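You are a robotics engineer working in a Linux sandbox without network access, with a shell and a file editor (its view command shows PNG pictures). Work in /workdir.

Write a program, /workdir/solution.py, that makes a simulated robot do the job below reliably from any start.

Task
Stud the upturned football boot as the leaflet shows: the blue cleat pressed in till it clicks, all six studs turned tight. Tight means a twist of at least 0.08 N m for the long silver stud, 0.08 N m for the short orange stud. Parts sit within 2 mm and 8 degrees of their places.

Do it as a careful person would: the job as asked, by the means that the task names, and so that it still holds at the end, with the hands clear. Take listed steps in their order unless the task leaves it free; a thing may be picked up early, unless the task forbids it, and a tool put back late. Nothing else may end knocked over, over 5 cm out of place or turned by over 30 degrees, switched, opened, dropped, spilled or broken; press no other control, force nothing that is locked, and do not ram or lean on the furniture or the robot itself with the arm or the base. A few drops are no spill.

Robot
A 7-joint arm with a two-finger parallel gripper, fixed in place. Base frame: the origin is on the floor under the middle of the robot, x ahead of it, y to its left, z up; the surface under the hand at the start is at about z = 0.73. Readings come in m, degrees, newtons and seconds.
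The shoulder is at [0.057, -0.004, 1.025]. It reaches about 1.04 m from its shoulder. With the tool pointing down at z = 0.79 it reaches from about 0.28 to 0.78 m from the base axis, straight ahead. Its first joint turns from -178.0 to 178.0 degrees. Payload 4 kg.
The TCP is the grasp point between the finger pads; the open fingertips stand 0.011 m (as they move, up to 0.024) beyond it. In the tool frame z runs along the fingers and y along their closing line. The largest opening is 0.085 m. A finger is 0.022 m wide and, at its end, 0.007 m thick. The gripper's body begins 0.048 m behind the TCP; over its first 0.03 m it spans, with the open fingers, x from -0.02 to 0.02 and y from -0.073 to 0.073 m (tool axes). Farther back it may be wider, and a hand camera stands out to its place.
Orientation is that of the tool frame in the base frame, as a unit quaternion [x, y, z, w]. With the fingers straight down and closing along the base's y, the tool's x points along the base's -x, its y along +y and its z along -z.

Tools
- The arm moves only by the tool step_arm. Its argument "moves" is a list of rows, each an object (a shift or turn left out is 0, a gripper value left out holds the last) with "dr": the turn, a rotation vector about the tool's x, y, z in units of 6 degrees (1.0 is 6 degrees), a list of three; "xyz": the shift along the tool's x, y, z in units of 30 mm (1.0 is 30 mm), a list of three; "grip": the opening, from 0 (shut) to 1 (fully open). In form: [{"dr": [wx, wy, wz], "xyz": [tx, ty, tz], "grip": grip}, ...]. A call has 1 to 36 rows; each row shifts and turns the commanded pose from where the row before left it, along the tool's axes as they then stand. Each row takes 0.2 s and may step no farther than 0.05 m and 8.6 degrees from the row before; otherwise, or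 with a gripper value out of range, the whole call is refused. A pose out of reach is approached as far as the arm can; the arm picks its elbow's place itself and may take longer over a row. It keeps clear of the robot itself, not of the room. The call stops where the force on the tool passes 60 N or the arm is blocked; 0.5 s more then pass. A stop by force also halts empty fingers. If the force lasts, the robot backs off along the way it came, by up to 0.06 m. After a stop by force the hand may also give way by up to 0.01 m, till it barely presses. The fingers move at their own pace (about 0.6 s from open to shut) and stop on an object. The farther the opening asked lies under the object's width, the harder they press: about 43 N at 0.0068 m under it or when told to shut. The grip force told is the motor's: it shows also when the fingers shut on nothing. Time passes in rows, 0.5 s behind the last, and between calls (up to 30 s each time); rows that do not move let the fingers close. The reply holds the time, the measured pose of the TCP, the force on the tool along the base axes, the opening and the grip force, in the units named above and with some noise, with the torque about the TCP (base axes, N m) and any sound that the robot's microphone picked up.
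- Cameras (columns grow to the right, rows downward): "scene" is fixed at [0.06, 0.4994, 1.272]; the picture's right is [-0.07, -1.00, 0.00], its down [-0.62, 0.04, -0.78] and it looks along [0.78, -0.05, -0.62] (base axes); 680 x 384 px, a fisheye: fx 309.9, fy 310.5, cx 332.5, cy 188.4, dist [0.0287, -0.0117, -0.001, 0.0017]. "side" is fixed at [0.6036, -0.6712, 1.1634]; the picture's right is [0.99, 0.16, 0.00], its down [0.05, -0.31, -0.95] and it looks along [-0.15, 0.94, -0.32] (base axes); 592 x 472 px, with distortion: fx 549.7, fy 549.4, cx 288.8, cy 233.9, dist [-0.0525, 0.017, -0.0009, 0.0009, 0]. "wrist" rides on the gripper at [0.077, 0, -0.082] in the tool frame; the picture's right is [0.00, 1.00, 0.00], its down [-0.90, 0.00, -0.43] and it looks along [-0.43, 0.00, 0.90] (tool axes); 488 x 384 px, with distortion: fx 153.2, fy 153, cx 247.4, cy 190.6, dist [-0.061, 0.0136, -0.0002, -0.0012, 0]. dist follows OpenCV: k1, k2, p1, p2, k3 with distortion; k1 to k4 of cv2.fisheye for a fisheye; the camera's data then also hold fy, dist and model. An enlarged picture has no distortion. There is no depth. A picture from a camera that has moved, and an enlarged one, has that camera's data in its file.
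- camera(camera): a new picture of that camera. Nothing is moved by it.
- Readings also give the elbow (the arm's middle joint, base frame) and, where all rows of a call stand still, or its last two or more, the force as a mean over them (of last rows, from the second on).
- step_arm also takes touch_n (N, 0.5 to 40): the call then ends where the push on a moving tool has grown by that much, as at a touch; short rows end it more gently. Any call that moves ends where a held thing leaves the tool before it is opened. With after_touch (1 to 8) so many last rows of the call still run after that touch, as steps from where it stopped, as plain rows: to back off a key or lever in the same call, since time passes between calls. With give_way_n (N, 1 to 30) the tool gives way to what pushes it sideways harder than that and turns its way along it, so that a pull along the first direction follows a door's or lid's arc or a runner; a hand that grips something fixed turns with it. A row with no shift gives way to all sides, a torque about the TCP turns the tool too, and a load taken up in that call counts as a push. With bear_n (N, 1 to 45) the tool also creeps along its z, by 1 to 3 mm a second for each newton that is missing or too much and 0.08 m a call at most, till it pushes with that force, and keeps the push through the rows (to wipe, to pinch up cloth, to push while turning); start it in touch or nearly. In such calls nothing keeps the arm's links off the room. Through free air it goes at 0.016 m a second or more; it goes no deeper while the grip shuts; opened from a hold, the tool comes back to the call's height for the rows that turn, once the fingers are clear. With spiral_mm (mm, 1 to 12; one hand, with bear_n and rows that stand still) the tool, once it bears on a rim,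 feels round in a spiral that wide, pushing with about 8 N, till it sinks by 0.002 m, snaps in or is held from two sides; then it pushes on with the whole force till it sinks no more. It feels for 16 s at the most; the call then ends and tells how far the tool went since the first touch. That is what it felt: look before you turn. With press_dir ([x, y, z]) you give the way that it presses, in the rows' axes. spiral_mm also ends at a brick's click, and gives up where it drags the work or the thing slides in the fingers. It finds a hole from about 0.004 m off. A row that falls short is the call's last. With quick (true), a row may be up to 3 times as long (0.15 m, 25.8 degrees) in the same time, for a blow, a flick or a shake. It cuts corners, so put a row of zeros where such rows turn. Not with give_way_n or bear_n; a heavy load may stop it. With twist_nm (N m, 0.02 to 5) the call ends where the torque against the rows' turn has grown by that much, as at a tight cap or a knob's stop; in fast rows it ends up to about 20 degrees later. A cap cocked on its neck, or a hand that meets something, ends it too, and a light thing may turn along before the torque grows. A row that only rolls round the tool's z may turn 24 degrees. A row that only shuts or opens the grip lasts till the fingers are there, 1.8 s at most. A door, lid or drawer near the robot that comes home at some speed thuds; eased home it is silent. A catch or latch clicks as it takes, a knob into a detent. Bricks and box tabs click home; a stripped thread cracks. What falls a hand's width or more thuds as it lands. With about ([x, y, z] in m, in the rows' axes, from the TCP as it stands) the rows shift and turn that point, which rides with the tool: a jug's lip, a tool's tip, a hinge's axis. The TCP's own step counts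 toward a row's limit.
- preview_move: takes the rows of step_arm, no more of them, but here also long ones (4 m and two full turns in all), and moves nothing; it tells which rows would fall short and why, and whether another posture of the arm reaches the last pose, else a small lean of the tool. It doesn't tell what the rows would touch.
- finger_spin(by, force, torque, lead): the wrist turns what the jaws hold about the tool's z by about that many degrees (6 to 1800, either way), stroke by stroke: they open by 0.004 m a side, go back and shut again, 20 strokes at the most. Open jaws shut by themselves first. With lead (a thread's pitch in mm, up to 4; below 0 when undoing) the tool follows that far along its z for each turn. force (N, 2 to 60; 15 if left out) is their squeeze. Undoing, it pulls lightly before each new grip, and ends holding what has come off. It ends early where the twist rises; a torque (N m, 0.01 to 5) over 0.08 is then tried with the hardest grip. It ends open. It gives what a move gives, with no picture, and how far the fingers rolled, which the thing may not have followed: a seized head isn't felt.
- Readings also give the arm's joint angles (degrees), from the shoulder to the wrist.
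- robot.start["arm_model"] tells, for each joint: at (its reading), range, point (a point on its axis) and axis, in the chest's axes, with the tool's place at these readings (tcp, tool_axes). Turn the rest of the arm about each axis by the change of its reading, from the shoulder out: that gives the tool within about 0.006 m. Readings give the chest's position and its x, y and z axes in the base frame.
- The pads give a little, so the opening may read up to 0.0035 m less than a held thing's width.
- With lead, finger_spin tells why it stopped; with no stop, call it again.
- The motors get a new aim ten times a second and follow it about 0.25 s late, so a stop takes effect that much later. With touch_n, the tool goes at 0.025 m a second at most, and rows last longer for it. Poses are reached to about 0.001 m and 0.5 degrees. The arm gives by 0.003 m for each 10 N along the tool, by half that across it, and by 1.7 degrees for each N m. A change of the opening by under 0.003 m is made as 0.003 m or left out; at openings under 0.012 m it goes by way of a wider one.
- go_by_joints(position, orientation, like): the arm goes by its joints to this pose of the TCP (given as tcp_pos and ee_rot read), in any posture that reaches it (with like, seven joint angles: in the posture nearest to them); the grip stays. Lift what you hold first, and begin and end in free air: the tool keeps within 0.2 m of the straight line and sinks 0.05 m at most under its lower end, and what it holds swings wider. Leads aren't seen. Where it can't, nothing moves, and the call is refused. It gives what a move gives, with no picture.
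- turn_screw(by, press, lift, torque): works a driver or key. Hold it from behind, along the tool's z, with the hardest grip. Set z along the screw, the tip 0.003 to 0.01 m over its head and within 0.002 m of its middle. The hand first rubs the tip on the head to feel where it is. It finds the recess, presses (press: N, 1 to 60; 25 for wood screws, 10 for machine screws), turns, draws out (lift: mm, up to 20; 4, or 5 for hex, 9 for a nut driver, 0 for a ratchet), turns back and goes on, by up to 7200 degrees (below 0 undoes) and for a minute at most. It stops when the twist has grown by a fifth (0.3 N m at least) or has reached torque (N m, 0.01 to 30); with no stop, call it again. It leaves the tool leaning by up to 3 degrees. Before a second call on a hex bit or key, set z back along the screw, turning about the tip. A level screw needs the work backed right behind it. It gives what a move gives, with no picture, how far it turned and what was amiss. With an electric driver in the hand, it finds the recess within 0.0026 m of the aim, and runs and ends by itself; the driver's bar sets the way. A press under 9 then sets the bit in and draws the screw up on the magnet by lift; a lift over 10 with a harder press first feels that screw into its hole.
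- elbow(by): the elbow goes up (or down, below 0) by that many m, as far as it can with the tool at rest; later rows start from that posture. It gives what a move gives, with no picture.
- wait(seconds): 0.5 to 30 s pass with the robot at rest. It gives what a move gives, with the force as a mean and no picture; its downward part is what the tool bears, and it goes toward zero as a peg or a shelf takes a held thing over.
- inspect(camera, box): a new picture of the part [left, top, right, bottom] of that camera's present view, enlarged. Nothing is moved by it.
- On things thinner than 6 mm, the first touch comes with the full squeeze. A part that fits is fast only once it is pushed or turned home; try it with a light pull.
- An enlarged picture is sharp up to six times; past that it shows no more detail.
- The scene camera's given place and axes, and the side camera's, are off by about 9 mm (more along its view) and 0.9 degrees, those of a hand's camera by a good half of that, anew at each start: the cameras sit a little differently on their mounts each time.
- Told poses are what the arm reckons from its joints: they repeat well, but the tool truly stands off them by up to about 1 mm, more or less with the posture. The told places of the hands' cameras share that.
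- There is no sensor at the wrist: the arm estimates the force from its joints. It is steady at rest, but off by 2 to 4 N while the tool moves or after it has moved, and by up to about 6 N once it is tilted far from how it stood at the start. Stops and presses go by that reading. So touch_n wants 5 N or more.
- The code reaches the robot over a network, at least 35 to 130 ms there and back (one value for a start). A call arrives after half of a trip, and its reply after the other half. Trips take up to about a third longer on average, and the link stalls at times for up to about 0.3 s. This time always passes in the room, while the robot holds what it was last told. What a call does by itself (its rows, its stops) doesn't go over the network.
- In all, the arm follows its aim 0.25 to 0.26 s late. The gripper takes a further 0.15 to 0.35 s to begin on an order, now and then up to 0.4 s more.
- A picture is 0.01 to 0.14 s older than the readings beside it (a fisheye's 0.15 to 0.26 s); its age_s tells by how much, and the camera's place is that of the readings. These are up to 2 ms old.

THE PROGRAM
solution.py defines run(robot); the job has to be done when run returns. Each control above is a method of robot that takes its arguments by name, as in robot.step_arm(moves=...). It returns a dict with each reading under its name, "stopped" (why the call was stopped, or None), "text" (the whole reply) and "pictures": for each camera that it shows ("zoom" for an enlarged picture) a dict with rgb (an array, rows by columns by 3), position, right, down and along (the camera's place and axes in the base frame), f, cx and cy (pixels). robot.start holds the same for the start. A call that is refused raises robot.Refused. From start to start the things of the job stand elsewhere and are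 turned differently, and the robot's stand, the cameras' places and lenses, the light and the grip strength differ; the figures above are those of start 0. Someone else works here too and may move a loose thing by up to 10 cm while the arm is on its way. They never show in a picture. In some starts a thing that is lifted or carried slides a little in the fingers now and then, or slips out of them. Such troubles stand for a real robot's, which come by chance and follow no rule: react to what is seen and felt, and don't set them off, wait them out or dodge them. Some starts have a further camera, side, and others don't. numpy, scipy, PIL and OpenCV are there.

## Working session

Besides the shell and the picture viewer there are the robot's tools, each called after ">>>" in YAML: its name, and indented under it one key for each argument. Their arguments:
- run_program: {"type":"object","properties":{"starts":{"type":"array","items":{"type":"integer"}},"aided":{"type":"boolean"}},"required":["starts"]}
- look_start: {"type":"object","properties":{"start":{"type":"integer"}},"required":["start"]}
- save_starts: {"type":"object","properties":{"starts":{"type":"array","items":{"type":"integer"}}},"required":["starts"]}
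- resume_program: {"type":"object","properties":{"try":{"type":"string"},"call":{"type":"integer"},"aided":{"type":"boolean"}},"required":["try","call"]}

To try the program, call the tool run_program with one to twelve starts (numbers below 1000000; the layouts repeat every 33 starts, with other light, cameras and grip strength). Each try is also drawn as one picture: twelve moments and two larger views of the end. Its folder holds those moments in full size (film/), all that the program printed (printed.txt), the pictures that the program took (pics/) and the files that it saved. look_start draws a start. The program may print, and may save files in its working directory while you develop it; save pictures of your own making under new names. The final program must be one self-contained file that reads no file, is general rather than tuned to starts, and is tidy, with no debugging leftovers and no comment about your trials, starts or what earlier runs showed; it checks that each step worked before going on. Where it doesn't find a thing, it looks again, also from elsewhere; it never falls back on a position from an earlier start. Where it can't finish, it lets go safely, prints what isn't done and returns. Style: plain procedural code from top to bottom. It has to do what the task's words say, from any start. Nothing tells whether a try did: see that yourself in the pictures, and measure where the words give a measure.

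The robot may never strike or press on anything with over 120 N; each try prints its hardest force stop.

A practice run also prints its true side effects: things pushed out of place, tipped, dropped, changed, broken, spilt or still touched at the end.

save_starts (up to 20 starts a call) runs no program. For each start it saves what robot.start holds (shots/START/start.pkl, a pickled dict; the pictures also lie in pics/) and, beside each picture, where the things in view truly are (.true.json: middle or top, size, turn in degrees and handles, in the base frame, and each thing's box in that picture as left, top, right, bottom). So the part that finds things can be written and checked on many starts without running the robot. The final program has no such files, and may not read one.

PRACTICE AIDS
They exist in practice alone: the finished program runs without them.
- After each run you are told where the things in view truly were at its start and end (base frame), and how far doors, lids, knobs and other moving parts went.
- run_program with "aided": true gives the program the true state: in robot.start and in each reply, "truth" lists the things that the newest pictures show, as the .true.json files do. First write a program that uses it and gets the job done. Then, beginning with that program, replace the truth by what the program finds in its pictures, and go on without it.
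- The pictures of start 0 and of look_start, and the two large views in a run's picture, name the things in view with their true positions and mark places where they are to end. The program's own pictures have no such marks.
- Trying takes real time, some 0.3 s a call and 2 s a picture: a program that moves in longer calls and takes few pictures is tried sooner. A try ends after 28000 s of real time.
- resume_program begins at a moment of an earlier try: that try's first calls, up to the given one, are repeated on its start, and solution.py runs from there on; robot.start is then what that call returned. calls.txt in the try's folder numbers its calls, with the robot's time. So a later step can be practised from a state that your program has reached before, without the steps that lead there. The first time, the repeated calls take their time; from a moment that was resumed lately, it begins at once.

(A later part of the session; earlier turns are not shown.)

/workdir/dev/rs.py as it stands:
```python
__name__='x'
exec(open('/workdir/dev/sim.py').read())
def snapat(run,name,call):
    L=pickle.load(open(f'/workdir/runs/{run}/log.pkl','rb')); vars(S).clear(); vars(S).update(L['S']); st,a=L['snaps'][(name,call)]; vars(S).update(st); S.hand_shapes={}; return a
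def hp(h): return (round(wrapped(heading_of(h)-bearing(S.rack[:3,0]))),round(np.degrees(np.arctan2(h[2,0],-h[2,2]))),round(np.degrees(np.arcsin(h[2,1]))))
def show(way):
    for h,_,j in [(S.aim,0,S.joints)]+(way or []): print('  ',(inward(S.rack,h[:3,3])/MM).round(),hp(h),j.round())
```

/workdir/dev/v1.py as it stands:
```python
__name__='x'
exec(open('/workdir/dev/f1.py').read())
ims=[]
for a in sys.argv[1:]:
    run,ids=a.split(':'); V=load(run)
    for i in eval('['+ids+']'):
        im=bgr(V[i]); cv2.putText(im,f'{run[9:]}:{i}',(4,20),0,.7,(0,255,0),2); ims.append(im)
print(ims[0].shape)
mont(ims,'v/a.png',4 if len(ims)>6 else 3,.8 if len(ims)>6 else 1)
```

>>> run_program:
  starts: [128,129,130,131,132,133,134,135,136,138,139,140]
  aided: true

```text
start 128: the program ran to its end; ended at 1073 s after 627 calls; force stops 0; side effects: none; picture: runs/051_start128/film.png
truly, at the start (base frame, m): blue centre cleat middle [0.525, 0.25, 0.736], turned 131.0 degrees; long silver stud middle [0.586, 0.184, 0.738], turned -123.0 degrees; long silver stud middle [0.6, 0.147, 0.738], turned -78.0 degrees; short orange stud middle [0.67, -0.037, 0.738], turned -34.0 degrees; short orange stud middle [0.702, 0.036, 0.738], turned 91.0 degrees; short orange stud middle [0.45, 0.19, 0.738], turned 171.0 degrees; short orange stud middle [0.481, 0.171, 0.739], turned -119.0 degrees; boot leaflet middle [0.414, 0.503, 0.863], turned -46.0 degrees
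truly, at the end (base frame, m): blue centre cleat middle [0.727, 0.184, 0.866], turned 135.0 degrees; long silver stud middle [0.605, 0.277, 0.874], turned 105.0 degrees; long silver stud middle [0.636, 0.307, 0.874], turned 125.0 degrees; short orange stud middle [0.726, 0.228, 0.872], turned 165.0 degrees; short orange stud middle [0.733, 0.142, 0.872], turned 155.0 degrees; short orange stud middle [0.685, 0.187, 0.872], turned 105.0 degrees; short orange stud middle [0.766, 0.175, 0.872], turned 115.0 degrees; black heel tip middle [0.807, -0.056, 0.745], turned 45.0 degrees; black heel tip middle [0.853, -0.009, 0.745], turned 45.0 degrees
[1073 c627] The cleat is in and the studs are tight.
end t=1073 real=1071 calls=627 views=155 fitted=7

start 129: the program ran to its end; ended at 1038 s after 637 calls; force stops 0; side effects: none; picture: runs/051_start129/film.png
truly, at the start (base frame, m): blue centre cleat middle [0.487, 0.137, 0.736], turned 105.0 degrees; long silver stud middle [0.645, 0.019, 0.738], turned -31.0 degrees; long silver stud middle [0.602, 0.066, 0.738], turned -127.0 degrees; short orange stud middle [0.345, 0.2, 0.738], turned 96.0 degrees; short orange stud middle [0.624, -0.098, 0.738], turned 52.0 degrees; short orange stud middle [0.392, 0.178, 0.738], turned 157.0 degrees; short orange stud middle [0.592, 0.024, 0.738], turned -167.0 degrees
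truly, at the end (base frame, m): blue centre cleat middle [0.656, 0.114, 0.866], turned 135.0 degrees; long silver stud middle [0.565, 0.236, 0.874], turned 125.0 degrees; long silver stud middle [0.534, 0.206, 0.874], turned 105.0 degrees; short orange stud middle [0.655, 0.158, 0.872], turned 175.0 degrees; short orange stud middle [0.614, 0.117, 0.872], turned 105.0 degrees; short orange stud middle [0.695, 0.104, 0.872], turned -175.0 degrees; short orange stud middle [0.662, 0.071, 0.872], turned 105.0 degrees; black heel tip middle [0.736, -0.127, 0.745], turned 45.0 degrees; black heel tip middle [0.783, -0.08, 0.745], turned 45.0 degrees
[1038 c637] The cleat is in and the studs are tight.
end t=1038 real=1092 calls=637 views=166 fitted=7

start 130: the program ran to its end; ended at 906 s after 604 calls; force stops 0; side effects: none; picture: runs/051_start130/film.png
truly, at the start (base frame, m): blue centre cleat middle [0.542, 0.155, 0.736], turned 0.0 degrees; long silver stud middle [0.407, 0.249, 0.738], turned 101.0 degrees; long silver stud middle [0.521, 0.215, 0.738], turned -101.0 degrees; short orange stud middle [0.325, 0.231, 0.738], turned -8.0 degrees; short orange stud middle [0.599, 0.118, 0.738], turned -126.0 degrees; short orange stud middle [0.607, -0.032, 0.738], turned -57.0 degrees; short orange stud middle [0.653, -0.026, 0.738], turned 69.0 degrees; boot leaflet middle [0.369, 0.481, 0.863], turned -43.0 degrees
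truly, at the end (base frame, m): blue centre cleat middle [0.656, 0.184, 0.866], turned 135.0 degrees; long silver stud middle [0.565, 0.307, 0.874], turned 155.0 degrees; long silver stud middle [0.534, 0.277, 0.874], turned -175.0 degrees; short orange stud middle [0.695, 0.175, 0.872], turned -175.0 degrees; short orange stud middle [0.662, 0.142, 0.872], turned 101.0 degrees; short orange stud middle [0.655, 0.229, 0.872], turned 175.0 degrees; short orange stud middle [0.614, 0.188, 0.872], turned 105.0 degrees; black heel tip middle [0.736, -0.056, 0.745], turned 45.0 degrees; black heel tip middle [0.783, -0.009, 0.745], turned 45.0 degrees
[906 c604] The cleat is in and the studs are tight.
end t=906 real=939 calls=604 views=180 fitted=7

start 131: the program ran to its end; ended at 1871 s after 1191 calls; force stops 1, the hardest at 60 N; side effects: none; picture: runs/051_start131/film.png
truly, at the start (base frame, m): blue centre cleat middle [0.431, -0.537, 0.736], turned -122.0 degrees; long silver stud middle [0.425, -0.577, 0.738], turned -128.0 degrees; long silver stud middle [0.361, -0.54, 0.738], turned -144.0 degrees; short orange stud middle [0.246, -0.576, 0.738], turned -124.0 degrees; short orange stud middle [0.187, -0.564, 0.738], turned 35.0 degrees; short orange stud middle [0.45, -0.499, 0.738], turned 156.0 degrees; short orange stud middle [0.273, -0.576, 0.738], turned -133.0 degrees; worn heel tip middle [-0.128, -0.543, 0.87], turned -90.0 degrees; black heel tip middle [-0.01, -0.531, 0.745], turned -90.0 degrees; worn heel tip middle [-0.232, -0.543, 0.87], turned -90.0 degrees; black heel tip middle [-0.01, -0.597, 0.745], turned -90.0 degrees
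truly, at the end (base frame, m): blue centre cleat middle [0.217, -0.644, 0.866], turned 3.0 degrees; long silver stud middle [0.368, -0.667, 0.874], turned 40.0 degrees; long silver stud middle [0.368, -0.624, 0.874], turned 30.0 degrees; short orange stud middle [0.182, -0.618, 0.872], turned -10.0 degrees; short orange stud middle [0.248, -0.675, 0.872], turned 10.0 degrees; short orange stud middle [0.248, -0.617, 0.872], turned 1.0 degrees; short orange stud middle [0.182, -0.665, 0.872], turned 170.0 degrees; black heel tip middle [-0.01, -0.531, 0.745], turned -90.0 degrees; black heel tip middle [-0.01, -0.597, 0.745], turned -90.0 degrees
[806 c468] Setback: the hand cannot get at a short orange stud.
[833 c482] Setback: the hand cannot get at a short orange stud.
[864 c494] Setback: the hand cannot get at a short orange stud.
[896 c508] Setback: the hand cannot get at a short orange stud.
[1093 c603] Setback: the fingers missed the short orange stud.
[1871 c1191] The cleat is in and the studs are tight.
end t=1871 real=2030 calls=1191 views=545 fitted=7

start 132: the program ran to its end; ended at 1118 s after 639 calls; force stops 0; side effects: none; picture: runs/051_start132/film.png
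truly, at the start (base frame, m): blue centre cleat middle [0.533, 0.033, 0.736], turned 62.0 degrees; long silver stud middle [0.364, 0.071, 0.738], turned -160.0 degrees; long silver stud middle [0.605, -0.027, 0.738], turned -90.0 degrees; short orange stud middle [0.4, 0.115, 0.738], turned 12.0 degrees; short orange stud middle [0.668, -0.071, 0.738], turned 13.0 degrees; short orange stud middle [0.575, 0.019, 0.74], turned -156.0 degrees; short orange stud middle [0.512, 0.072, 0.738], turned 119.0 degrees; boot leaflet middle [0.334, 0.368, 0.863], turned -45.0 degrees; yellow sneaker middle [0.043, 0.608, 1.038], turned -135.0 degrees
truly, at the end (base frame, m): blue centre cleat middle [0.656, 0.043, 0.866], turned 135.0 degrees; long silver stud middle [0.565, 0.166, 0.874], turned -169.0 degrees; long silver stud middle [0.534, 0.135, 0.874], turned 105.0 degrees; short orange stud middle [0.662, 0.0, 0.872], turned 106.0 degrees; short orange stud middle [0.695, 0.034, 0.872], turned 125.0 degrees; short orange stud middle [0.655, 0.087, 0.872], turned -125.0 degrees; short orange stud middle [0.614, 0.046, 0.872], turned 105.0 degrees; black heel tip middle [0.736, -0.197, 0.745], turned 45.0 degrees; black heel tip middle [0.783, -0.151, 0.745], turned 45.0 degrees
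[1002 c567] Setback: the short orange stud is not where it was seen.
[1118 c639] The cleat is in and the studs are tight.
end t=1118 real=1179 calls=639 views=171 fitted=7

start 133: the program ran to its end; ended at 918 s after 596 calls; force stops 0; side effects: none; picture: runs/051_start133/film.png
truly, at the start (base frame, m): blue centre cleat middle [0.664, -0.043, 0.736], turned -74.0 degrees; long silver stud middle [0.281, 0.218, 0.738], turned -111.0 degrees; long silver stud middle [0.33, 0.185, 0.738], turned -166.0 degrees; short orange stud middle [0.471, 0.175, 0.738], turned 99.0 degrees; short orange stud middle [0.601, -0.073, 0.738], turned -20.0 degrees; short orange stud middle [0.364, 0.117, 0.738], turned 151.0 degrees; short orange stud middle [0.599, 0.031, 0.738], turned -13.0 degrees; boot leaflet middle [0.309, 0.465, 0.863], turned -44.0 degrees
truly, at the end (base frame, m): blue centre cleat middle [0.62, 0.149, 0.866], turned 135.0 degrees; long silver stud middle [0.499, 0.241, 0.874], turned 105.0 degrees; long silver stud middle [0.53, 0.272, 0.874], turned -175.0 degrees; short orange stud middle [0.66, 0.14, 0.872], turned -175.0 degrees; short orange stud middle [0.579, 0.152, 0.872], turned 105.0 degrees; short orange stud middle [0.62, 0.193, 0.872], turned 175.0 degrees; short orange stud middle [0.627, 0.106, 0.872], turned 105.0 degrees; black heel tip middle [0.701, -0.091, 0.745], turned 45.0 degrees; black heel tip middle [0.747, -0.045, 0.745], turned 45.0 degrees
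[918 c596] The cleat is in and the studs are tight.
end t=918 real=942 calls=596 views=170 fitted=7

start 134: the program ran to its end; ended at 3229 s after 1639 calls; force stops 0; side effects: none; picture: runs/051_start134/film.png
truly, at the start (base frame, m): blue centre cleat middle [0.527, -0.543, 0.736], turned 95.0 degrees; long silver stud middle [0.459, -0.26, 0.738], turned -129.0 degrees; long silver stud middle [0.529, -0.186, 0.738], turned -59.0 degrees; short orange stud middle [0.526, -0.391, 0.738], turned 8.0 degrees; short orange stud middle [0.487, -0.37, 0.75], turned 99.0 degrees; short orange stud middle [0.552, -0.439, 0.738], turned -55.0 degrees; short orange stud middle [0.577, -0.257, 0.738], turned 56.0 degrees
truly, at the end (base frame, m): blue centre cleat middle [0.528, -0.524, 0.74], turned 10.0 degrees; long silver stud middle [0.459, -0.26, 0.738], turned -129.0 degrees; long silver stud middle [0.529, -0.186, 0.738], turned -59.0 degrees; short orange stud middle [0.526, -0.391, 0.738], turned 8.0 degrees; short orange stud middle [0.487, -0.37, 0.75], turned 99.0 degrees; short orange stud middle [0.552, -0.439, 0.738], turned -55.0 degrees; short orange stud middle [0.577, -0.257, 0.738], turned 56.0 degrees; worn heel tip middle [0.543, -0.728, 0.87], turned 0.0 degrees; black heel tip middle [0.531, -0.61, 0.745], turned 0.0 degrees; black heel tip middle [0.597, -0.61, 0.745], turned 0.0 degrees; worn heel tip middle [0.543, -0.832, 0.87], turned 0.0 degrees
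[98 c70] Setback: the arm was stopped on its way: the held thing left the tool; the commanded pose is now the measured one.
[412 c229] Setback: no blue cleat could be stood up.
[681 c376] Setback: no blue cleat could be stood up.
[1003 c532] Setback: no blue cleat could be stood up.
[1324 c683] Setback: no blue cleat could be stood up.
[1637 c838] Setback: no blue cleat could be stood up.
[1944 c986] Setback: no blue cleat could be stood up.
[1997 c1019] Setback: the blue cleat is not where it was seen.
[2304 c1174] Setback: no blue cleat could be stood up.
[2616 c1331] Setback: no blue cleat could be stood up.
[2900 c1476] Setback: no blue cleat could be stood up.
[3220 c1633] Setback: no blue cleat could be stood up.
[3229 c1639] Not done, still to be fitted: blue cleat, long silver stud, long silver stud, short orange stud, short orange stud, short orange stud, short orange stud.
end t=3229 real=2613 calls=1639 views=392 fitted=0

start 135: the program ran to its end; ended at 989 s after 634 calls; force stops 0; side effects: none; picture: runs/051_start135/film.png
truly, at the start (base frame, m): blue centre cleat middle [0.583, 0.012, 0.736], turned -64.0 degrees; long silver stud middle [0.545, 0.053, 0.738], turned -147.0 degrees; long silver stud middle [0.708, -0.058, 0.738], turned 70.0 degrees; short orange stud middle [0.379, 0.108, 0.738], turned 64.0 degrees; short orange stud middle [0.726, -0.089, 0.738], turned -19.0 degrees; short orange stud middle [0.514, -0.042, 0.738], turned -71.0 degrees; short orange stud middle [0.466, 0.025, 0.738], turned -57.0 degrees
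truly, at the end (base frame, m): blue centre cleat middle [0.691, 0.078, 0.866], turned 135.0 degrees; long silver stud middle [0.57, 0.17, 0.874], turned 165.0 degrees; long silver stud middle [0.6, 0.201, 0.874], turned -171.0 degrees; short orange stud middle [0.69, 0.122, 0.872], turned 175.0 degrees; short orange stud middle [0.649, 0.081, 0.872], turned 105.0 degrees; short orange stud middle [0.731, 0.069, 0.872], turned 125.0 degrees; short orange stud middle [0.697, 0.036, 0.872], turned 105.0 degrees; black heel tip middle [0.771, -0.162, 0.745], turned 45.0 degrees; black heel tip middle [0.818, -0.115, 0.745], turned 45.0 degrees; worn heel tip middle [0.863, -0.237, 0.87], turned 45.0 degrees
[989 c634] The cleat is in and the studs are tight.
end t=989 real=1104 calls=634 views=193 fitted=7

start 136: the program ran to its end; ended at 1236 s after 722 calls; force stops 0; side effects: none; picture: runs/051_start136/film.png
truly, at the start (base frame, m): blue centre cleat middle [0.452, 0.029, 0.736], turned -115.0 degrees; long silver stud middle [0.543, 0.113, 0.738], turned -94.0 degrees; long silver stud middle [0.688, -0.085, 0.738], turned 124.0 degrees; short orange stud middle [0.401, 0.19, 0.738], turned -51.0 degrees; short orange stud middle [0.477, 0.137, 0.738], turned 169.0 degrees; short orange stud middle [0.583, 0.071, 0.738], turned 134.0 degrees; short orange stud middle [0.608, 0.004, 0.739], turned 74.0 degrees; black heel tip middle [0.771, -0.162, 0.745], turned 45.0 degrees; worn heel tip middle [0.863, -0.237, 0.87], turned 45.0 degrees; black heel tip middle [0.818, -0.115, 0.745], turned 45.0 degrees
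truly, at the end (base frame, m): blue centre cleat middle [0.691, 0.078, 0.866], turned 135.0 degrees; long silver stud middle [0.57, 0.17, 0.874], turned 85.0 degrees; long silver stud middle [0.6, 0.201, 0.874], turned 146.0 degrees; short orange stud middle [0.697, 0.036, 0.872], turned 108.0 degrees; short orange stud middle [0.649, 0.081, 0.872], turned 105.0 degrees; short orange stud middle [0.69, 0.122, 0.872], turned 175.0 degrees; short orange stud middle [0.731, 0.069, 0.872], turned -115.0 degrees; black heel tip middle [0.771, -0.162, 0.745], turned 45.0 degrees; black heel tip middle [0.818, -0.115, 0.745], turned 45.0 degrees; worn heel tip middle [0.863, -0.237, 0.87], turned 45.0 degrees
[1236 c722] The cleat is in and the studs are tight.
end t=1236 real=1242 calls=722 views=187 fitted=7

start 138: the program ran to its end; ended at 1078 s after 638 calls; force stops 0; side effects: none; picture: runs/051_start138/film.png
truly, at the start (base frame, m): blue centre cleat middle [0.546, 0.08, 0.736], turned 21.0 degrees; long silver stud middle [0.341, 0.167, 0.738], turned -36.0 degrees; long silver stud middle [0.638, -0.032, 0.738], turned 87.0 degrees; short orange stud middle [0.598, 0.046, 0.738], turned 7.0 degrees; short orange stud middle [0.659, -0.006, 0.738], turned 130.0 degrees; short orange stud middle [0.629, -0.114, 0.738], turned -125.0 degrees; short orange stud middle [0.4, 0.085, 0.738], turned -137.0 degrees
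truly, at the end (base frame, m): blue centre cleat middle [0.656, 0.114, 0.866], turned 135.0 degrees; long silver stud middle [0.565, 0.236, 0.874], turned 156.0 degrees; long silver stud middle [0.534, 0.206, 0.874], turned -105.0 degrees; short orange stud middle [0.662, 0.071, 0.872], turned 105.0 degrees; short orange stud middle [0.695, 0.104, 0.872], turned 125.0 degrees; short orange stud middle [0.614, 0.117, 0.872], turned 105.0 degrees; short orange stud middle [0.655, 0.158, 0.872], turned 175.0 degrees; black heel tip middle [0.736, -0.127, 0.745], turned 45.0 degrees; black heel tip middle [0.783, -0.08, 0.745], turned 45.0 degrees
[1078 c638] The cleat is in and the studs are tight.
end t=1078 real=1110 calls=638 views=186 fitted=7

start 139: the program ran to its end; ended at 1008 s after 606 calls; force stops 0; side effects: none; picture: runs/051_start139/film.png
truly, at the start (base frame, m): blue centre cleat middle [0.73, -0.033, 0.736], turned 97.0 degrees; long silver stud middle [0.564, 0.165, 0.738], turned 23.0 degrees; long silver stud middle [0.461, 0.229, 0.738], turned -97.0 degrees; short orange stud middle [0.529, 0.14, 0.738], turned 120.0 degrees; short orange stud middle [0.652, 0.07, 0.738], turned 97.0 degrees; short orange stud middle [0.572, 0.086, 0.738], turned -64.0 degrees; short orange stud middle [0.375, 0.172, 0.738], turned -40.0 degrees; boot leaflet middle [0.388, 0.473, 0.863], turned -45.0 degrees
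truly, at the end (base frame, m): blue centre cleat middle [0.691, 0.149, 0.866], turned 135.0 degrees; long silver stud middle [0.57, 0.241, 0.874], turned 105.0 degrees; long silver stud middle [0.6, 0.272, 0.874], turned 125.0 degrees; short orange stud middle [0.731, 0.14, 0.872], turned 75.0 degrees; short orange stud middle [0.649, 0.152, 0.872], turned 105.0 degrees; short orange stud middle [0.697, 0.107, 0.872], turned 105.0 degrees; short orange stud middle [0.69, 0.193, 0.872], turned 175.0 degrees; black heel tip middle [0.771, -0.091, 0.745], turned 45.0 degrees; black heel tip middle [0.818, -0.045, 0.745], turned 45.0 degrees
[1008 c606] The cleat is in and the studs are tight.
end t=1008 real=1074 calls=606 views=150 fitted=7

start 140: the program ran to its end; ended at 892 s after 579 calls; force stops 0; side effects: none; picture: runs/051_start140/film.png
truly, at the start (base frame, m): blue centre cleat middle [0.487, 0.153, 0.736], turned -65.0 degrees; long silver stud middle [0.53, 0.113, 0.738], turned -100.0 degrees; long silver stud middle [0.468, 0.025, 0.738], turned 43.0 degrees; short orange stud middle [0.664, -0.146, 0.738], turned 74.0 degrees; short orange stud middle [0.594, 0.025, 0.738], turned -161.0 degrees; short orange stud middle [0.388, 0.139, 0.738], turned 75.0 degrees; short orange stud middle [0.607, -0.134, 0.738], turned -116.0 degrees
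truly, at the end (base frame, m): blue centre cleat middle [0.691, 0.078, 0.866], turned 135.0 degrees; long silver stud middle [0.6, 0.201, 0.874], turned 125.0 degrees; long silver stud middle [0.57, 0.171, 0.874], turned 105.0 degrees; short orange stud middle [0.69, 0.123, 0.872], turned 175.0 degrees; short orange stud middle [0.731, 0.069, 0.872], turned 125.0 degrees; short orange stud middle [0.697, 0.036, 0.872], turned 107.0 degrees; short orange stud middle [0.649, 0.082, 0.872], turned -75.0 degrees; black heel tip middle [0.771, -0.162, 0.745], turned 45.0 degrees; black heel tip middle [0.818, -0.115, 0.745], turned 45.0 degrees
[892 c579] The cleat is in and the studs are tight.
end t=892 real=963 calls=579 views=164 fitted=7
```

```bash
cd /workdir; cat dev/tr.sh; grep -v "identify\|fit \[" runs/051_start134/trace.txt | sed -n 1,90p | cut -c1-250
```

```text
#!/bin/sh
# usage: tr.sh run from_call to_call [width]
awk -F'|' -v a=$2 -v b=$3 '{c=substr($3,2)+0; if(c>=a&&c<=b) print}' /workdir/runs/$1/trace.txt | grep -v -e '] @' -e '> stops so far: [0-9]* F' -e 'settle miss' -e '] fit \[' | cut -d'|' -f3- | sed -e 's/array//g' -e 's/  */ /g' | cut -c1-${4:-170}
[  10|  12|c10|v5] leaflet [-179.  -48.  -14.]
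[  32|  44|c32|v16] bench [1.05 0.32 1.35] [ 0.2  -0.11 -0.44] 1.001 rack [ 486.15 -324.89  746.35] -89.5 boot [ -0.03 158.15 116.96] -89.56
[  32|  44|c32|v16] @ fit_part
[  32|  44|c32|v16] work namespace(heading=0, lean=10, stroke=0, seat=array([ 0.64, -0.38,  0.86]), turned=None)
[  32|  44|c32|v16] @ survey
[  40|  56|c37|v17] leaflet [-180.57  -46.59  -14.35]
[ 107|  74|c58|v34] survey c(216.3,38.8,-10.2)t90b95/1.45 o(44.2,0.3,4.0)t0b89/1.22 o(112.9,64.8,-8.0)t90b34/1.01 o(-69.2,90.4,-8.0)t90b-22/0.94 o(64.8,38.7,-8.0)t90b97/0.93 s(-140.1,42.5,-8.0)t90b31/0.90 s(-66.8,-27.7,-8.0)t90b-127/0.73
[ 108|  74|c58|v34] move take c(216.3,38.8,-10.2)t90b95/1.45 (96, 0, 0) False False
[ 108|  74|c58|v34] @ come_to
[ 118|  86|c64|v35] settle miss [ 0.23 -0.56  0.63]
[ 121|  91|c67|v35] pick None w21.2
[ 121|  91|c67|v35] @ stand_in_rack
[ 139|  98|c70|v36]    > stopped: the held thing left the tool; the commanded pose is now the measured one F [-0.9, 1.4, -1.1]
[ 139|  98|c70|v36] PRINT Setback: the arm was stopped on its way: the held thing left the tool; the commanded pose is now the measured one.
[ 141| 103|c74|v36] @ survey
[ 146| 107|c78|v37] leaflet [-180.57  -46.59  -14.35]
[ 195| 126|c99|v54] survey c(214.0,63.1,-6.5)t180b-154/1.48 o(44.1,0.3,4.0)t0b89/1.21 o(112.8,64.9,-8.0)t90b34/1.00 o(-69.5,90.5,-8.0)t90b-22/0.96 o(64.7,38.9,-8.0)t90b97/0.93 s(-140.4,42.5,-8.0)t90b31/0.91 s(-67.0,-27.6,-8.0)t90b-127/0.72
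[ 203| 126|c99|v54] move relay c(214.0,63.1,-6.5)t180b-154/1.48 (26, 0, 0) (90, 75, 0) [200.    16.7   -6.34]
[ 203| 126|c99|v54] @ come_to
[ 218| 147|c107|v55] pick None w12.0
[ 253| 173|c117|v56] move relay c(200.7,6.8,-5.9)t90b90/1.46 (-90, 0, 0) (100, 0, 0) [200.61  35.55 -12.88]
[ 253| 173|c117|v56] @ come_to
[ 291| 206|c128|v57] pick None w12.0
[ 320| 224|c135|v58] move relay c(200.2,38.5,-5.9)t90b-79/1.54 (-79, 0, 0) (-80, 0, 0) [200.61  35.55 -12.88]
[ 320| 224|c135|v58] @ come_to
[ 339| 249|c143|v59] pick None w12.0
[ 354| 258|c150|v60] move relay c(199.8,39.0,-5.9)t90b-79/1.44 (-79, 0, 0) (-80, 0, 0) [200.61  35.55 -12.88]
[ 354| 258|c150|v60] @ come_to
[ 366| 274|c158|v61] pick None w12.0
[ 389| 283|c165|v62] move relay c(200.3,40.1,-5.9)t90b-79/1.41 (-79, 0, 0) (-80, 0, 0) [200.61  35.55 -12.88]
[ 389| 283|c165|v62] @ come_to
[ 403| 299|c173|v63] pick None w12.0
[ 423| 308|c180|v64] move relay c(200.3,39.4,-5.9)t90b-79/1.44 (100, 0, 0) (100, 0, 0) [200.61  35.55 -12.88]
[ 423| 308|c180|v64] @ come_to
[ 439| 336|c192|v65] pick None w12.0
[ 453| 344|c199|v66] move relay c(200.3,38.3,-5.9)t90b-79/1.52 (-79, 0, 0) (-80, 0, 0) [200.61  35.55 -12.88]
[ 453| 344|c199|v66] @ come_to
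[ 469| 369|c207|v67] pick None w12.0
[ 494| 378|c214|v68] move relay c(200.2,38.8,-5.9)t90b-79/1.43 (101, 0, 0) (100, 0, 0) [200.61  35.55 -12.88]
[ 494| 378|c214|v68] @ come_to
[ 507| 398|c219|v69] settle miss [-0.13 -0.64 -0.07]
[ 509| 403|c222|v69] pick None w12.0
[ 521| 412|c229|v70] PRINT Setback: no blue cleat could be stood up.
[ 524| 419|c233|v70] @ survey
[ 529| 426|c237|v71] leaflet [-180.57  -46.59  -14.35]
[ 571| 443|c256|v86] survey o(44.8,0.6,4.0)t0b89/1.29 o(113.3,65.0,-8.0)t90b34/1.07 c(198.8,40.4,-5.9)t90b-79/1.05 o(65.3,39.1,-8.0)t90b97/0.95 s(-66.1,-27.4,-8.0)t90b-126/0.91 s(-139.3,42.7,-8.0)t90b30/0.78 o(-68.7,90.6,-8.0)t90b-21/0.77
[ 576| 443|c256|v86] move relay c(198.8,40.4,-5.9)t90b-79/1.05 (11, 0, 0) (-10, 0, 0) [200.    39.   -12.88]
[ 576| 443|c256|v86] @ come_to
[ 584| 457|c261|v87] settle miss [-0.65 -0.11 -0.07]
[ 587| 462|c264|v87] pick None w18.8
[ 610| 472|c271|v88] move relay c(199.8,39.6,-5.9)t90b-99/1.52 (-9, 0, 0) (-90, 0, 0) [200.    39.   -12.88]
[ 610| 472|c271|v88] @ come_to
[ 621| 483|c276|v89] settle miss [-0.49  0.42 -0.27]
[ 624| 488|c279|v89] pick None w18.8
[ 645| 501|c286|v90] move relay c(200.5,38.9,-5.9)t90b-179/1.52 (-89, 0, 0) (45, 0, 0) [200.    39.   -12.88]
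[ 645| 501|c286|v90] @ come_to
[ 658| 517|c294|v91] pick None w18.8
[ 679| 533|c301|v92] move relay c(199.9,39.7,-5.9)t90b-43/1.46 (137, 0, 0) (135, 0, 0) [202.47  36.53 -12.88]
[ 679| 533|c301|v92] @ come_to
[ 694| 554|c309|v93] pick None w12.0
[ 721| 563|c316|v94] move relay c(199.7,38.8,-5.9)t90b-44/1.59 (136, 0, 0) (135, 0, 0) [202.47  36.53 -12.88]
[ 721| 563|c316|v94] @ come_to
[ 732| 579|c324|v95] pick None w12.0
[ 751| 588|c331|v96] move relay c(200.0,39.0,-5.9)t90b-44/1.55 (136, 0, 0) (100, 0, 0) [200.61  35.55 -12.88]
[ 751| 588|c331|v96] @ come_to
[ 766| 604|c339|v97] pick None w12.0
[ 785| 615|c346|v98] move relay c(199.8,38.5,-5.9)t90b-79/1.53 (-79, 0, 0) (-100, 0, 0) [199.39  35.55 -12.88]
[ 785| 615|c346|v98] @ come_to
[ 801| 640|c354|v99] pick None w12.0
[ 825| 651|c361|v100] move relay c(200.1,38.8,-5.9)t90b-99/1.42 (-9, 0, 0) (25, 0, 0) [200.    39.   -12.88]
[ 825| 651|c361|v100] @ come_to
[ 837| 671|c369|v101] pick None w18.8
[ 850| 681|c376|v102] PRINT Setback: no blue cleat could be stood up.
[ 852| 687|c380|v102] @ survey
[ 857| 694|c384|v103] leaflet [-180.57  -46.59  -14.35]
[ 904| 714|c405|v120] survey o(44.8,0.6,4.0)t0b89/1.29 o(113.3,65.1,-8.0)t90b34/1.06 c(198.8,40.3,-5.9)t90b-63/1.04 s(-66.1,-27.4,-8.0)t90b-126/0.94 o(65.3,39.1,-8.0)t90b98/0.94 o(-68.7,90.5,-8.0)t90b-21/0.80 s(-139.2,42.7,-8.0)t90b30/0.79
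[ 912| 714|c405|v120] move relay c(198.8,40.3,-5.9)t90b-63/1.04 (117, 0, 0) (0, 0, 0) [196.5   39.   -12.88]
[ 912| 714|c405|v120] @ come_to
[ 924| 732|c413|v121] pick None w12.0
[ 944| 747|c420|v122] move relay c(199.8,39.2,-5.9)t90b-179/1.57 (-89, -8, 0) (90, -8, 0) [165.    43.03 -12.81]
[ 944| 747|c420|v122] @ come_to
[ 957| 767|c428|v123] pick None w18.8
[ 983| 785|c435|v124] move relay c(164.8,43.4,-5.9)t90b0/1.46 (-89, -8, 0) (-90, -8, 0) [180.    39.97 -12.81]
[ 983| 785|c435|v124] @ come_to
[ 994| 809|c443|v125] pick None w18.8
[1009| 818|c450|v126] move relay c(179.9,39.5,-5.9)t90b0/1.68 (-180, -8, 0) (80, -8, 0) [179.22  34.59 -12.81]
[1009| 818|c450|v126] @ come_to
[1028| 849|c460|v127] pick None w12.0
[1045| 865|c468|v128] move relay c(180.0,39.2,-5.9)t90b-99/1.60 (81, 0, 0) (-90, 0, 0) [180.    42.5  -12.88]
[1045| 865|c468|v128] @ come_to
```

```bash
cd /workdir && grep -v "identify\|fit \[\|@ \|touch \|held w" runs/051_start131/trace.txt | awk -F'|c' '{split($2,a,"|"); if (a[1]>380) print}' | cut -c1-230 | head -150
```

```text
[ 832| 670|c388|v118] move take o(-130.3,44.8,-8.0)t90b-80/1.37 (-80, 0, 0) False False
[ 840| 681|c396|v119] pick None w18.2
[ 870| 708|c412|v121] in -5.30 off [-0.12  0.22]
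[ 876| 713|c416|v122] move take o(46.0,-0.0,4.0)t0b-179/1.39 (45, 0, 0) False False
[ 894| 734|c426|v123] pick None w16.0
[ 902| 739|c431|v125] sole miss [0.71 0.31 0.  ]
[ 917| 761|c447|v126] standing 32 {'name': 'short orange stud', 'centre': [0.248, -0.617, 0.872], 'size': [0.016, 0.018, 0.02], 'yaw': 1.0, 'tilt': 0, 'foot_top_z': [0.862, 0.882]}
[ 918| 761|c447|v126] work namespace(heading=20, lean=0, stroke=60, seat=array([ 0.18, -0.67,  0.86]), turned=None)
[ 923| 767|c451|v127] leaflet [-178.98   73.46  -14.08]
[ 934| 767|c458|v134] survey o(29.2,89.0,-8.0)t90b55/1.14 o(2.7,88.3,-8.0)t90b-137/0.99
[ 980| 767|c458|v134] NO MOVE
[ 994| 806|c468|v135] leaflet [-206.   75.  -14.]
[1034| 806|c468|v135] NO MOVE
[1034| 806|c468|v135] PRINT Setback: the hand cannot get at a short orange stud.
[1047| 833|c476|v136] leaflet [-206.   75.  -14.]
[1056| 833|c482|v142] survey o(29.3,89.3,-8.0)t90b55/1.13 o(2.8,88.5,-8.0)t90b-136/1.01
[1078| 833|c482|v142] NO MOVE
[1078| 833|c482|v142] PRINT Setback: the hand cannot get at a short orange stud.
[1089| 864|c490|v143] leaflet [-206.   75.  -14.]
[1099| 864|c494|v147] survey o(29.1,89.0,-8.0)t90b55/0.88 o(2.7,88.3,-8.0)t90b-136/0.81
[1118| 864|c494|v147] NO MOVE
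[1118| 864|c494|v147] PRINT Setback: the hand cannot get at a short orange stud.
[1131| 896|c502|v148] leaflet [-206.   75.  -14.]
[1136| 896|c508|v154] survey o(29.0,89.2,-8.0)t90b55/0.68 o(2.5,88.5,-8.0)t90b-137/0.56
[1155| 896|c508|v154] NO MOVE
[1155| 896|c508|v154] PRINT Setback: the hand cannot get at a short orange stud.
[1166| 929|c516|v155] leaflet [-206.   75.  -14.]
[1183| 946|c537|v170] NO WAY (-30, 15, 0)
[1205| 963|c556|v185] NO WAY (90, 60, 0)
[1228| 988|c573|v196] NO WAY (0, 15, 0)
[1286|1008|c586|v205] survey o(27.5,90.6,3.8)t90b55/0.83
[1291|1008|c586|v205] move relay o(27.5,90.6,3.8)t90b55/0.83 (56, 48, 0) (135, 48, 0) [-86.82  50.82  -6.33]
[1306|1063|c593|v206] move relay o(28.3,89.6,-8.0)t90b55/0.83 (-94, -40, 0) (-60, -40, 0) [177.63  43.41  -7.43]
[1321|1093|c603|v207]    > stopped in row 1: the force on the tool passed its limit at 60 N (the readings are from after the stop); the commanded pose is now the measured one F [-1.1, 1.8, 0.4]
[1321|1093|c603|v207] PRINT Setback: the fingers missed the short orange stud.
[1329|1108|c612|v208] leaflet [-206.   75.  -14.]
[1368|1131|c636|v226] NO WAY (0, 15, 0)
[1499|1246|c737|v305] NO WAY (30, 15, 0)
[1499|1246|c737|v305] NO WAY (-90, 15, 0)
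[1509|1272|c753|v315] survey o(-2.4,92.5,-8.0)t90b-135/0.47
[1513|1272|c753|v315] move relay o(-2.4,92.5,-8.0)t90b-135/0.47 (85, 48, -6) (120, 48, -6) [-37.07  48.37  -4.23]
[1519|1284|c758|v316] settle miss [0.49 0.38 0.17]
[1522|1290|c761|v316] pick None w18.6
[1530|1302|c768|v317] move take o(-35.5,44.6,-8.0)t90b-100/1.22 (-100, -8, 0) False False
[1540|1322|c777|v318] pick None w18.2
[1553|1340|c787|v320] in -5.32 off [-0.1   0.16]
[1556|1344|c791|v321] move take o(46.3,-0.4,4.0)t0b-179/1.39 (45, 0, 0) False False
[1567|1365|c801|v322] pick None w16.0
[1573|1370|c806|v324] sole miss [ 0.66 -0.12  0.  ]
[1583|1388|c818|v325] standing 20 {'name': 'short orange stud', 'centre': [0.182, -0.665, 0.872], 'size': [0.016, 0.018, 0.02], 'yaw': 170.0, 'tilt': 0, 'foot_top_z': [0.862, 0.882]}
[1583|1388|c818|v325] work namespace(heading=80, lean=0, stroke=120, seat=array([ 0.18, -0.62,  0.86]), turned=None)
[1587|1394|c822|v326] leaflet [-206.   75.  -14.]
[1604|1412|c842|v340] NO WAY (0, 15, 0)
[1604|1412|c842|v340] NO WAY (-30, 15, 0)
[1652|1452|c887|v374] NO WAY (0, 15, 0)
[1746|1525|c948|v421] NO WAY (0, 15, 0)
[1746|1525|c948|v421] NO WAY (-30, 15, 0)
[1746|1525|c948|v421] NO WAY (30, 15, 0)
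[1746|1525|c948|v421] NO WAY (-60, 15, 0)
[1756|1552|c961|v428] survey o(31.5,88.2,-8.0)t90b32/0.29
[1762|1552|c961|v428] move rake o(31.5,88.2,-8.0)t90b32/0.29 (105, 40, 0) (105, 40, 0) [-9.29 85.69  2.57]
[1773|1580|c971|v429] leaflet [-206.   75.  -14.]
[1791|1598|c993|v445] NO WAY (0, 15, 0)
[1791|1598|c993|v445] NO WAY (-30, 15, 0)
[1845|1640|c1039|v480] NO WAY (0, 15, 0)
[1939|1710|c1100|v527] NO WAY (0, 15, 0)
[1939|1710|c1100|v527] NO WAY (-30, 15, 0)
[1939|1710|c1100|v527] NO WAY (30, 15, 0)
[1939|1710|c1100|v527] NO WAY (-60, 15, 0)
[1948|1737|c1113|v534] survey o(4.6,90.4,-8.0)t90b26/0.45
[1956|1737|c1113|v534] move relay o(4.6,90.4,-8.0)t90b26/0.45 (107, 40, 6) (125, 40, 6) [140.81  49.95  -5.27]
[1966|1762|c1121|v535] pick None w20.5
[1974|1774|c1128|v536] move take o(145.1,44.4,-8.0)t90b44/1.16 (45, 0, 0) False False
[1980|1786|c1135|v537] settle miss [ 0.41  0.5  -0.19]
[1982|1791|c1138|v537] pick None w18.2
[1996|1811|c1149|v539] in -5.18 off [-0.13 -0.16]
[1999|1815|c1153|v540] move take o(46.3,0.4,4.0)t0b-179/1.40 (45, 0, 0) False False
[2007|1831|c1160|v541] settle miss [ 0.25  0.6  -0.38]
[2009|1836|c1163|v541] pick None w16.0
[2014|1841|c1168|v543] sole miss [ 0.85 -0.15  0.  ]
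[2017|1847|c1174|v543] settle miss [ 1.1   1.06 -0.81]
[2022|1854|c1182|v543] settle miss [-0.83  0.36 -0.  ]
[2028|1867|c1189|v544] standing 19 {'name': 'short orange stud', 'centre': [0.182, -0.618, 0.872], 'size': [0.016, 0.018, 0.02], 'yaw': -10.0, 'tilt': 0, 'foot_top_z': [0.862, 0.882]}
[2030|1871|c1191|v544] PRINT The cleat is in and the studs are tight.
[2030|1871|c1191|v544] END
```

```bash
cd /workdir && cat dev/r5.py; sh dev/tr.sh 051_start131 586 606 260; grep "@" runs/051_start131/trace.txt | awk -F'|' '{c=substr($3,2)+0; if(c>=440&&c<=610) print}'; python3 dev/v1.py 051_start131:129,130,206,316,535,226
```

```text
exec(open('/workdir/dev/rs.py').read())
def before(run,name,call):
    L=pickle.load(open(f'/workdir/runs/{run}/log.pkl','rb'))
    return snapat(run,name,max(c for n,c in L['snaps'] if n==name and c<=call))
def why(h,w,boxes):
    pts,want=hand_shape(w); g=np.array([gaps(outward(h,pts),[b])-want for b in boxes]); b,p=np.unravel_index(g.argmin(),g.shape)
    return 'room %.1f box %d pt %s'%(g.min()/MM,b,(pts[p]/MM).round())
if len(sys.argv)>1:
  for run,call in (('024_start48',426),('024_start46',571),('023_start20',514)):
    part,hand,op=before(run,'come_to',call)
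    first,put=relaying(part); print(run,hp(first),hp(put))
    S.parts=[p for p in S.parts if p is not part]; S.held=SimpleNamespace(kind=part.kind,pose=np.linalg.inv(first)@part.pose)
    S.aim=S.hand=backed_off(first); S.joints=posture(S.aim); S.width=.02
    way=route(backed_off(put)); show(way)
    def swing(g,j):
        print('    swing',(inward(S.rack,g[:3,3])/MM).round(),hp(g),j.round(),'turn',np.linalg.norm(turn_between(S.aim,g)).round(),'line room',[round(hand_room(blend(S.aim,g,s),.02,obstacles())/MM) for s in np.linspace(0,1,9)]); S.aim=g
    for leg in way: sweep(*leg)
c586|v205] identify silver [ 88. 131. 127.] None TRUE None
c586|v205] survey o(27.5,90.6,3.8)t90b55/0.83
c586|v205] move relay o(27.5,90.6,3.8)t90b55/0.83 (56, 48, 0) (135, 48, 0) [-86.82 50.82 -6.33]
c593|v206] identify orange [27. 91. 4.] o(28.3,89.6,-8.0)t90b55/1.18 TRUE ('orange', ([-0.42, -0.3 , 0.09]), 90)
c593|v206] move relay o(28.3,89.6,-8.0)t90b55/0.83 (-94, -40, 0) (-60, -40, 0) [177.63 43.41 -7.43]
c600|v207] identify orange [28. 90. -8.] o(28.0,88.7,-8.0)t90b55/1.51 TRUE ('orange', ([-0.12, 0.6 , 0.09]), 90)
c603|v207] > stopped in row 1: the force on the tool passed its limit at 60 N (the readings are from after the stop); the commanded pose is now the measured one F [-1.1, 1.8, 0.4]
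c603|v207] PRINT Setback: the fingers missed the short orange stud.
[ 917| 761|c447|v126] @ fit_part
[ 918| 761|c447|v126] @ survey
[ 980| 767|c458|v134] @ shift_leaflet
[1042| 830|c472|v135] @ survey
[1078| 833|c482|v142] @ shift_leaflet
[1085| 859|c486|v142] @ survey
[1118| 864|c494|v147] @ shift_leaflet
[1126| 888|c498|v147] @ survey
[1155| 896|c508|v154] @ shift_leaflet
[1162| 921|c512|v154] @ survey
[1291|1008|c586|v205] @ come_to
[1306|1063|c593|v206] @ come_to
[1323|1098|c607|v207] @ survey
(385, 488, 3)
```

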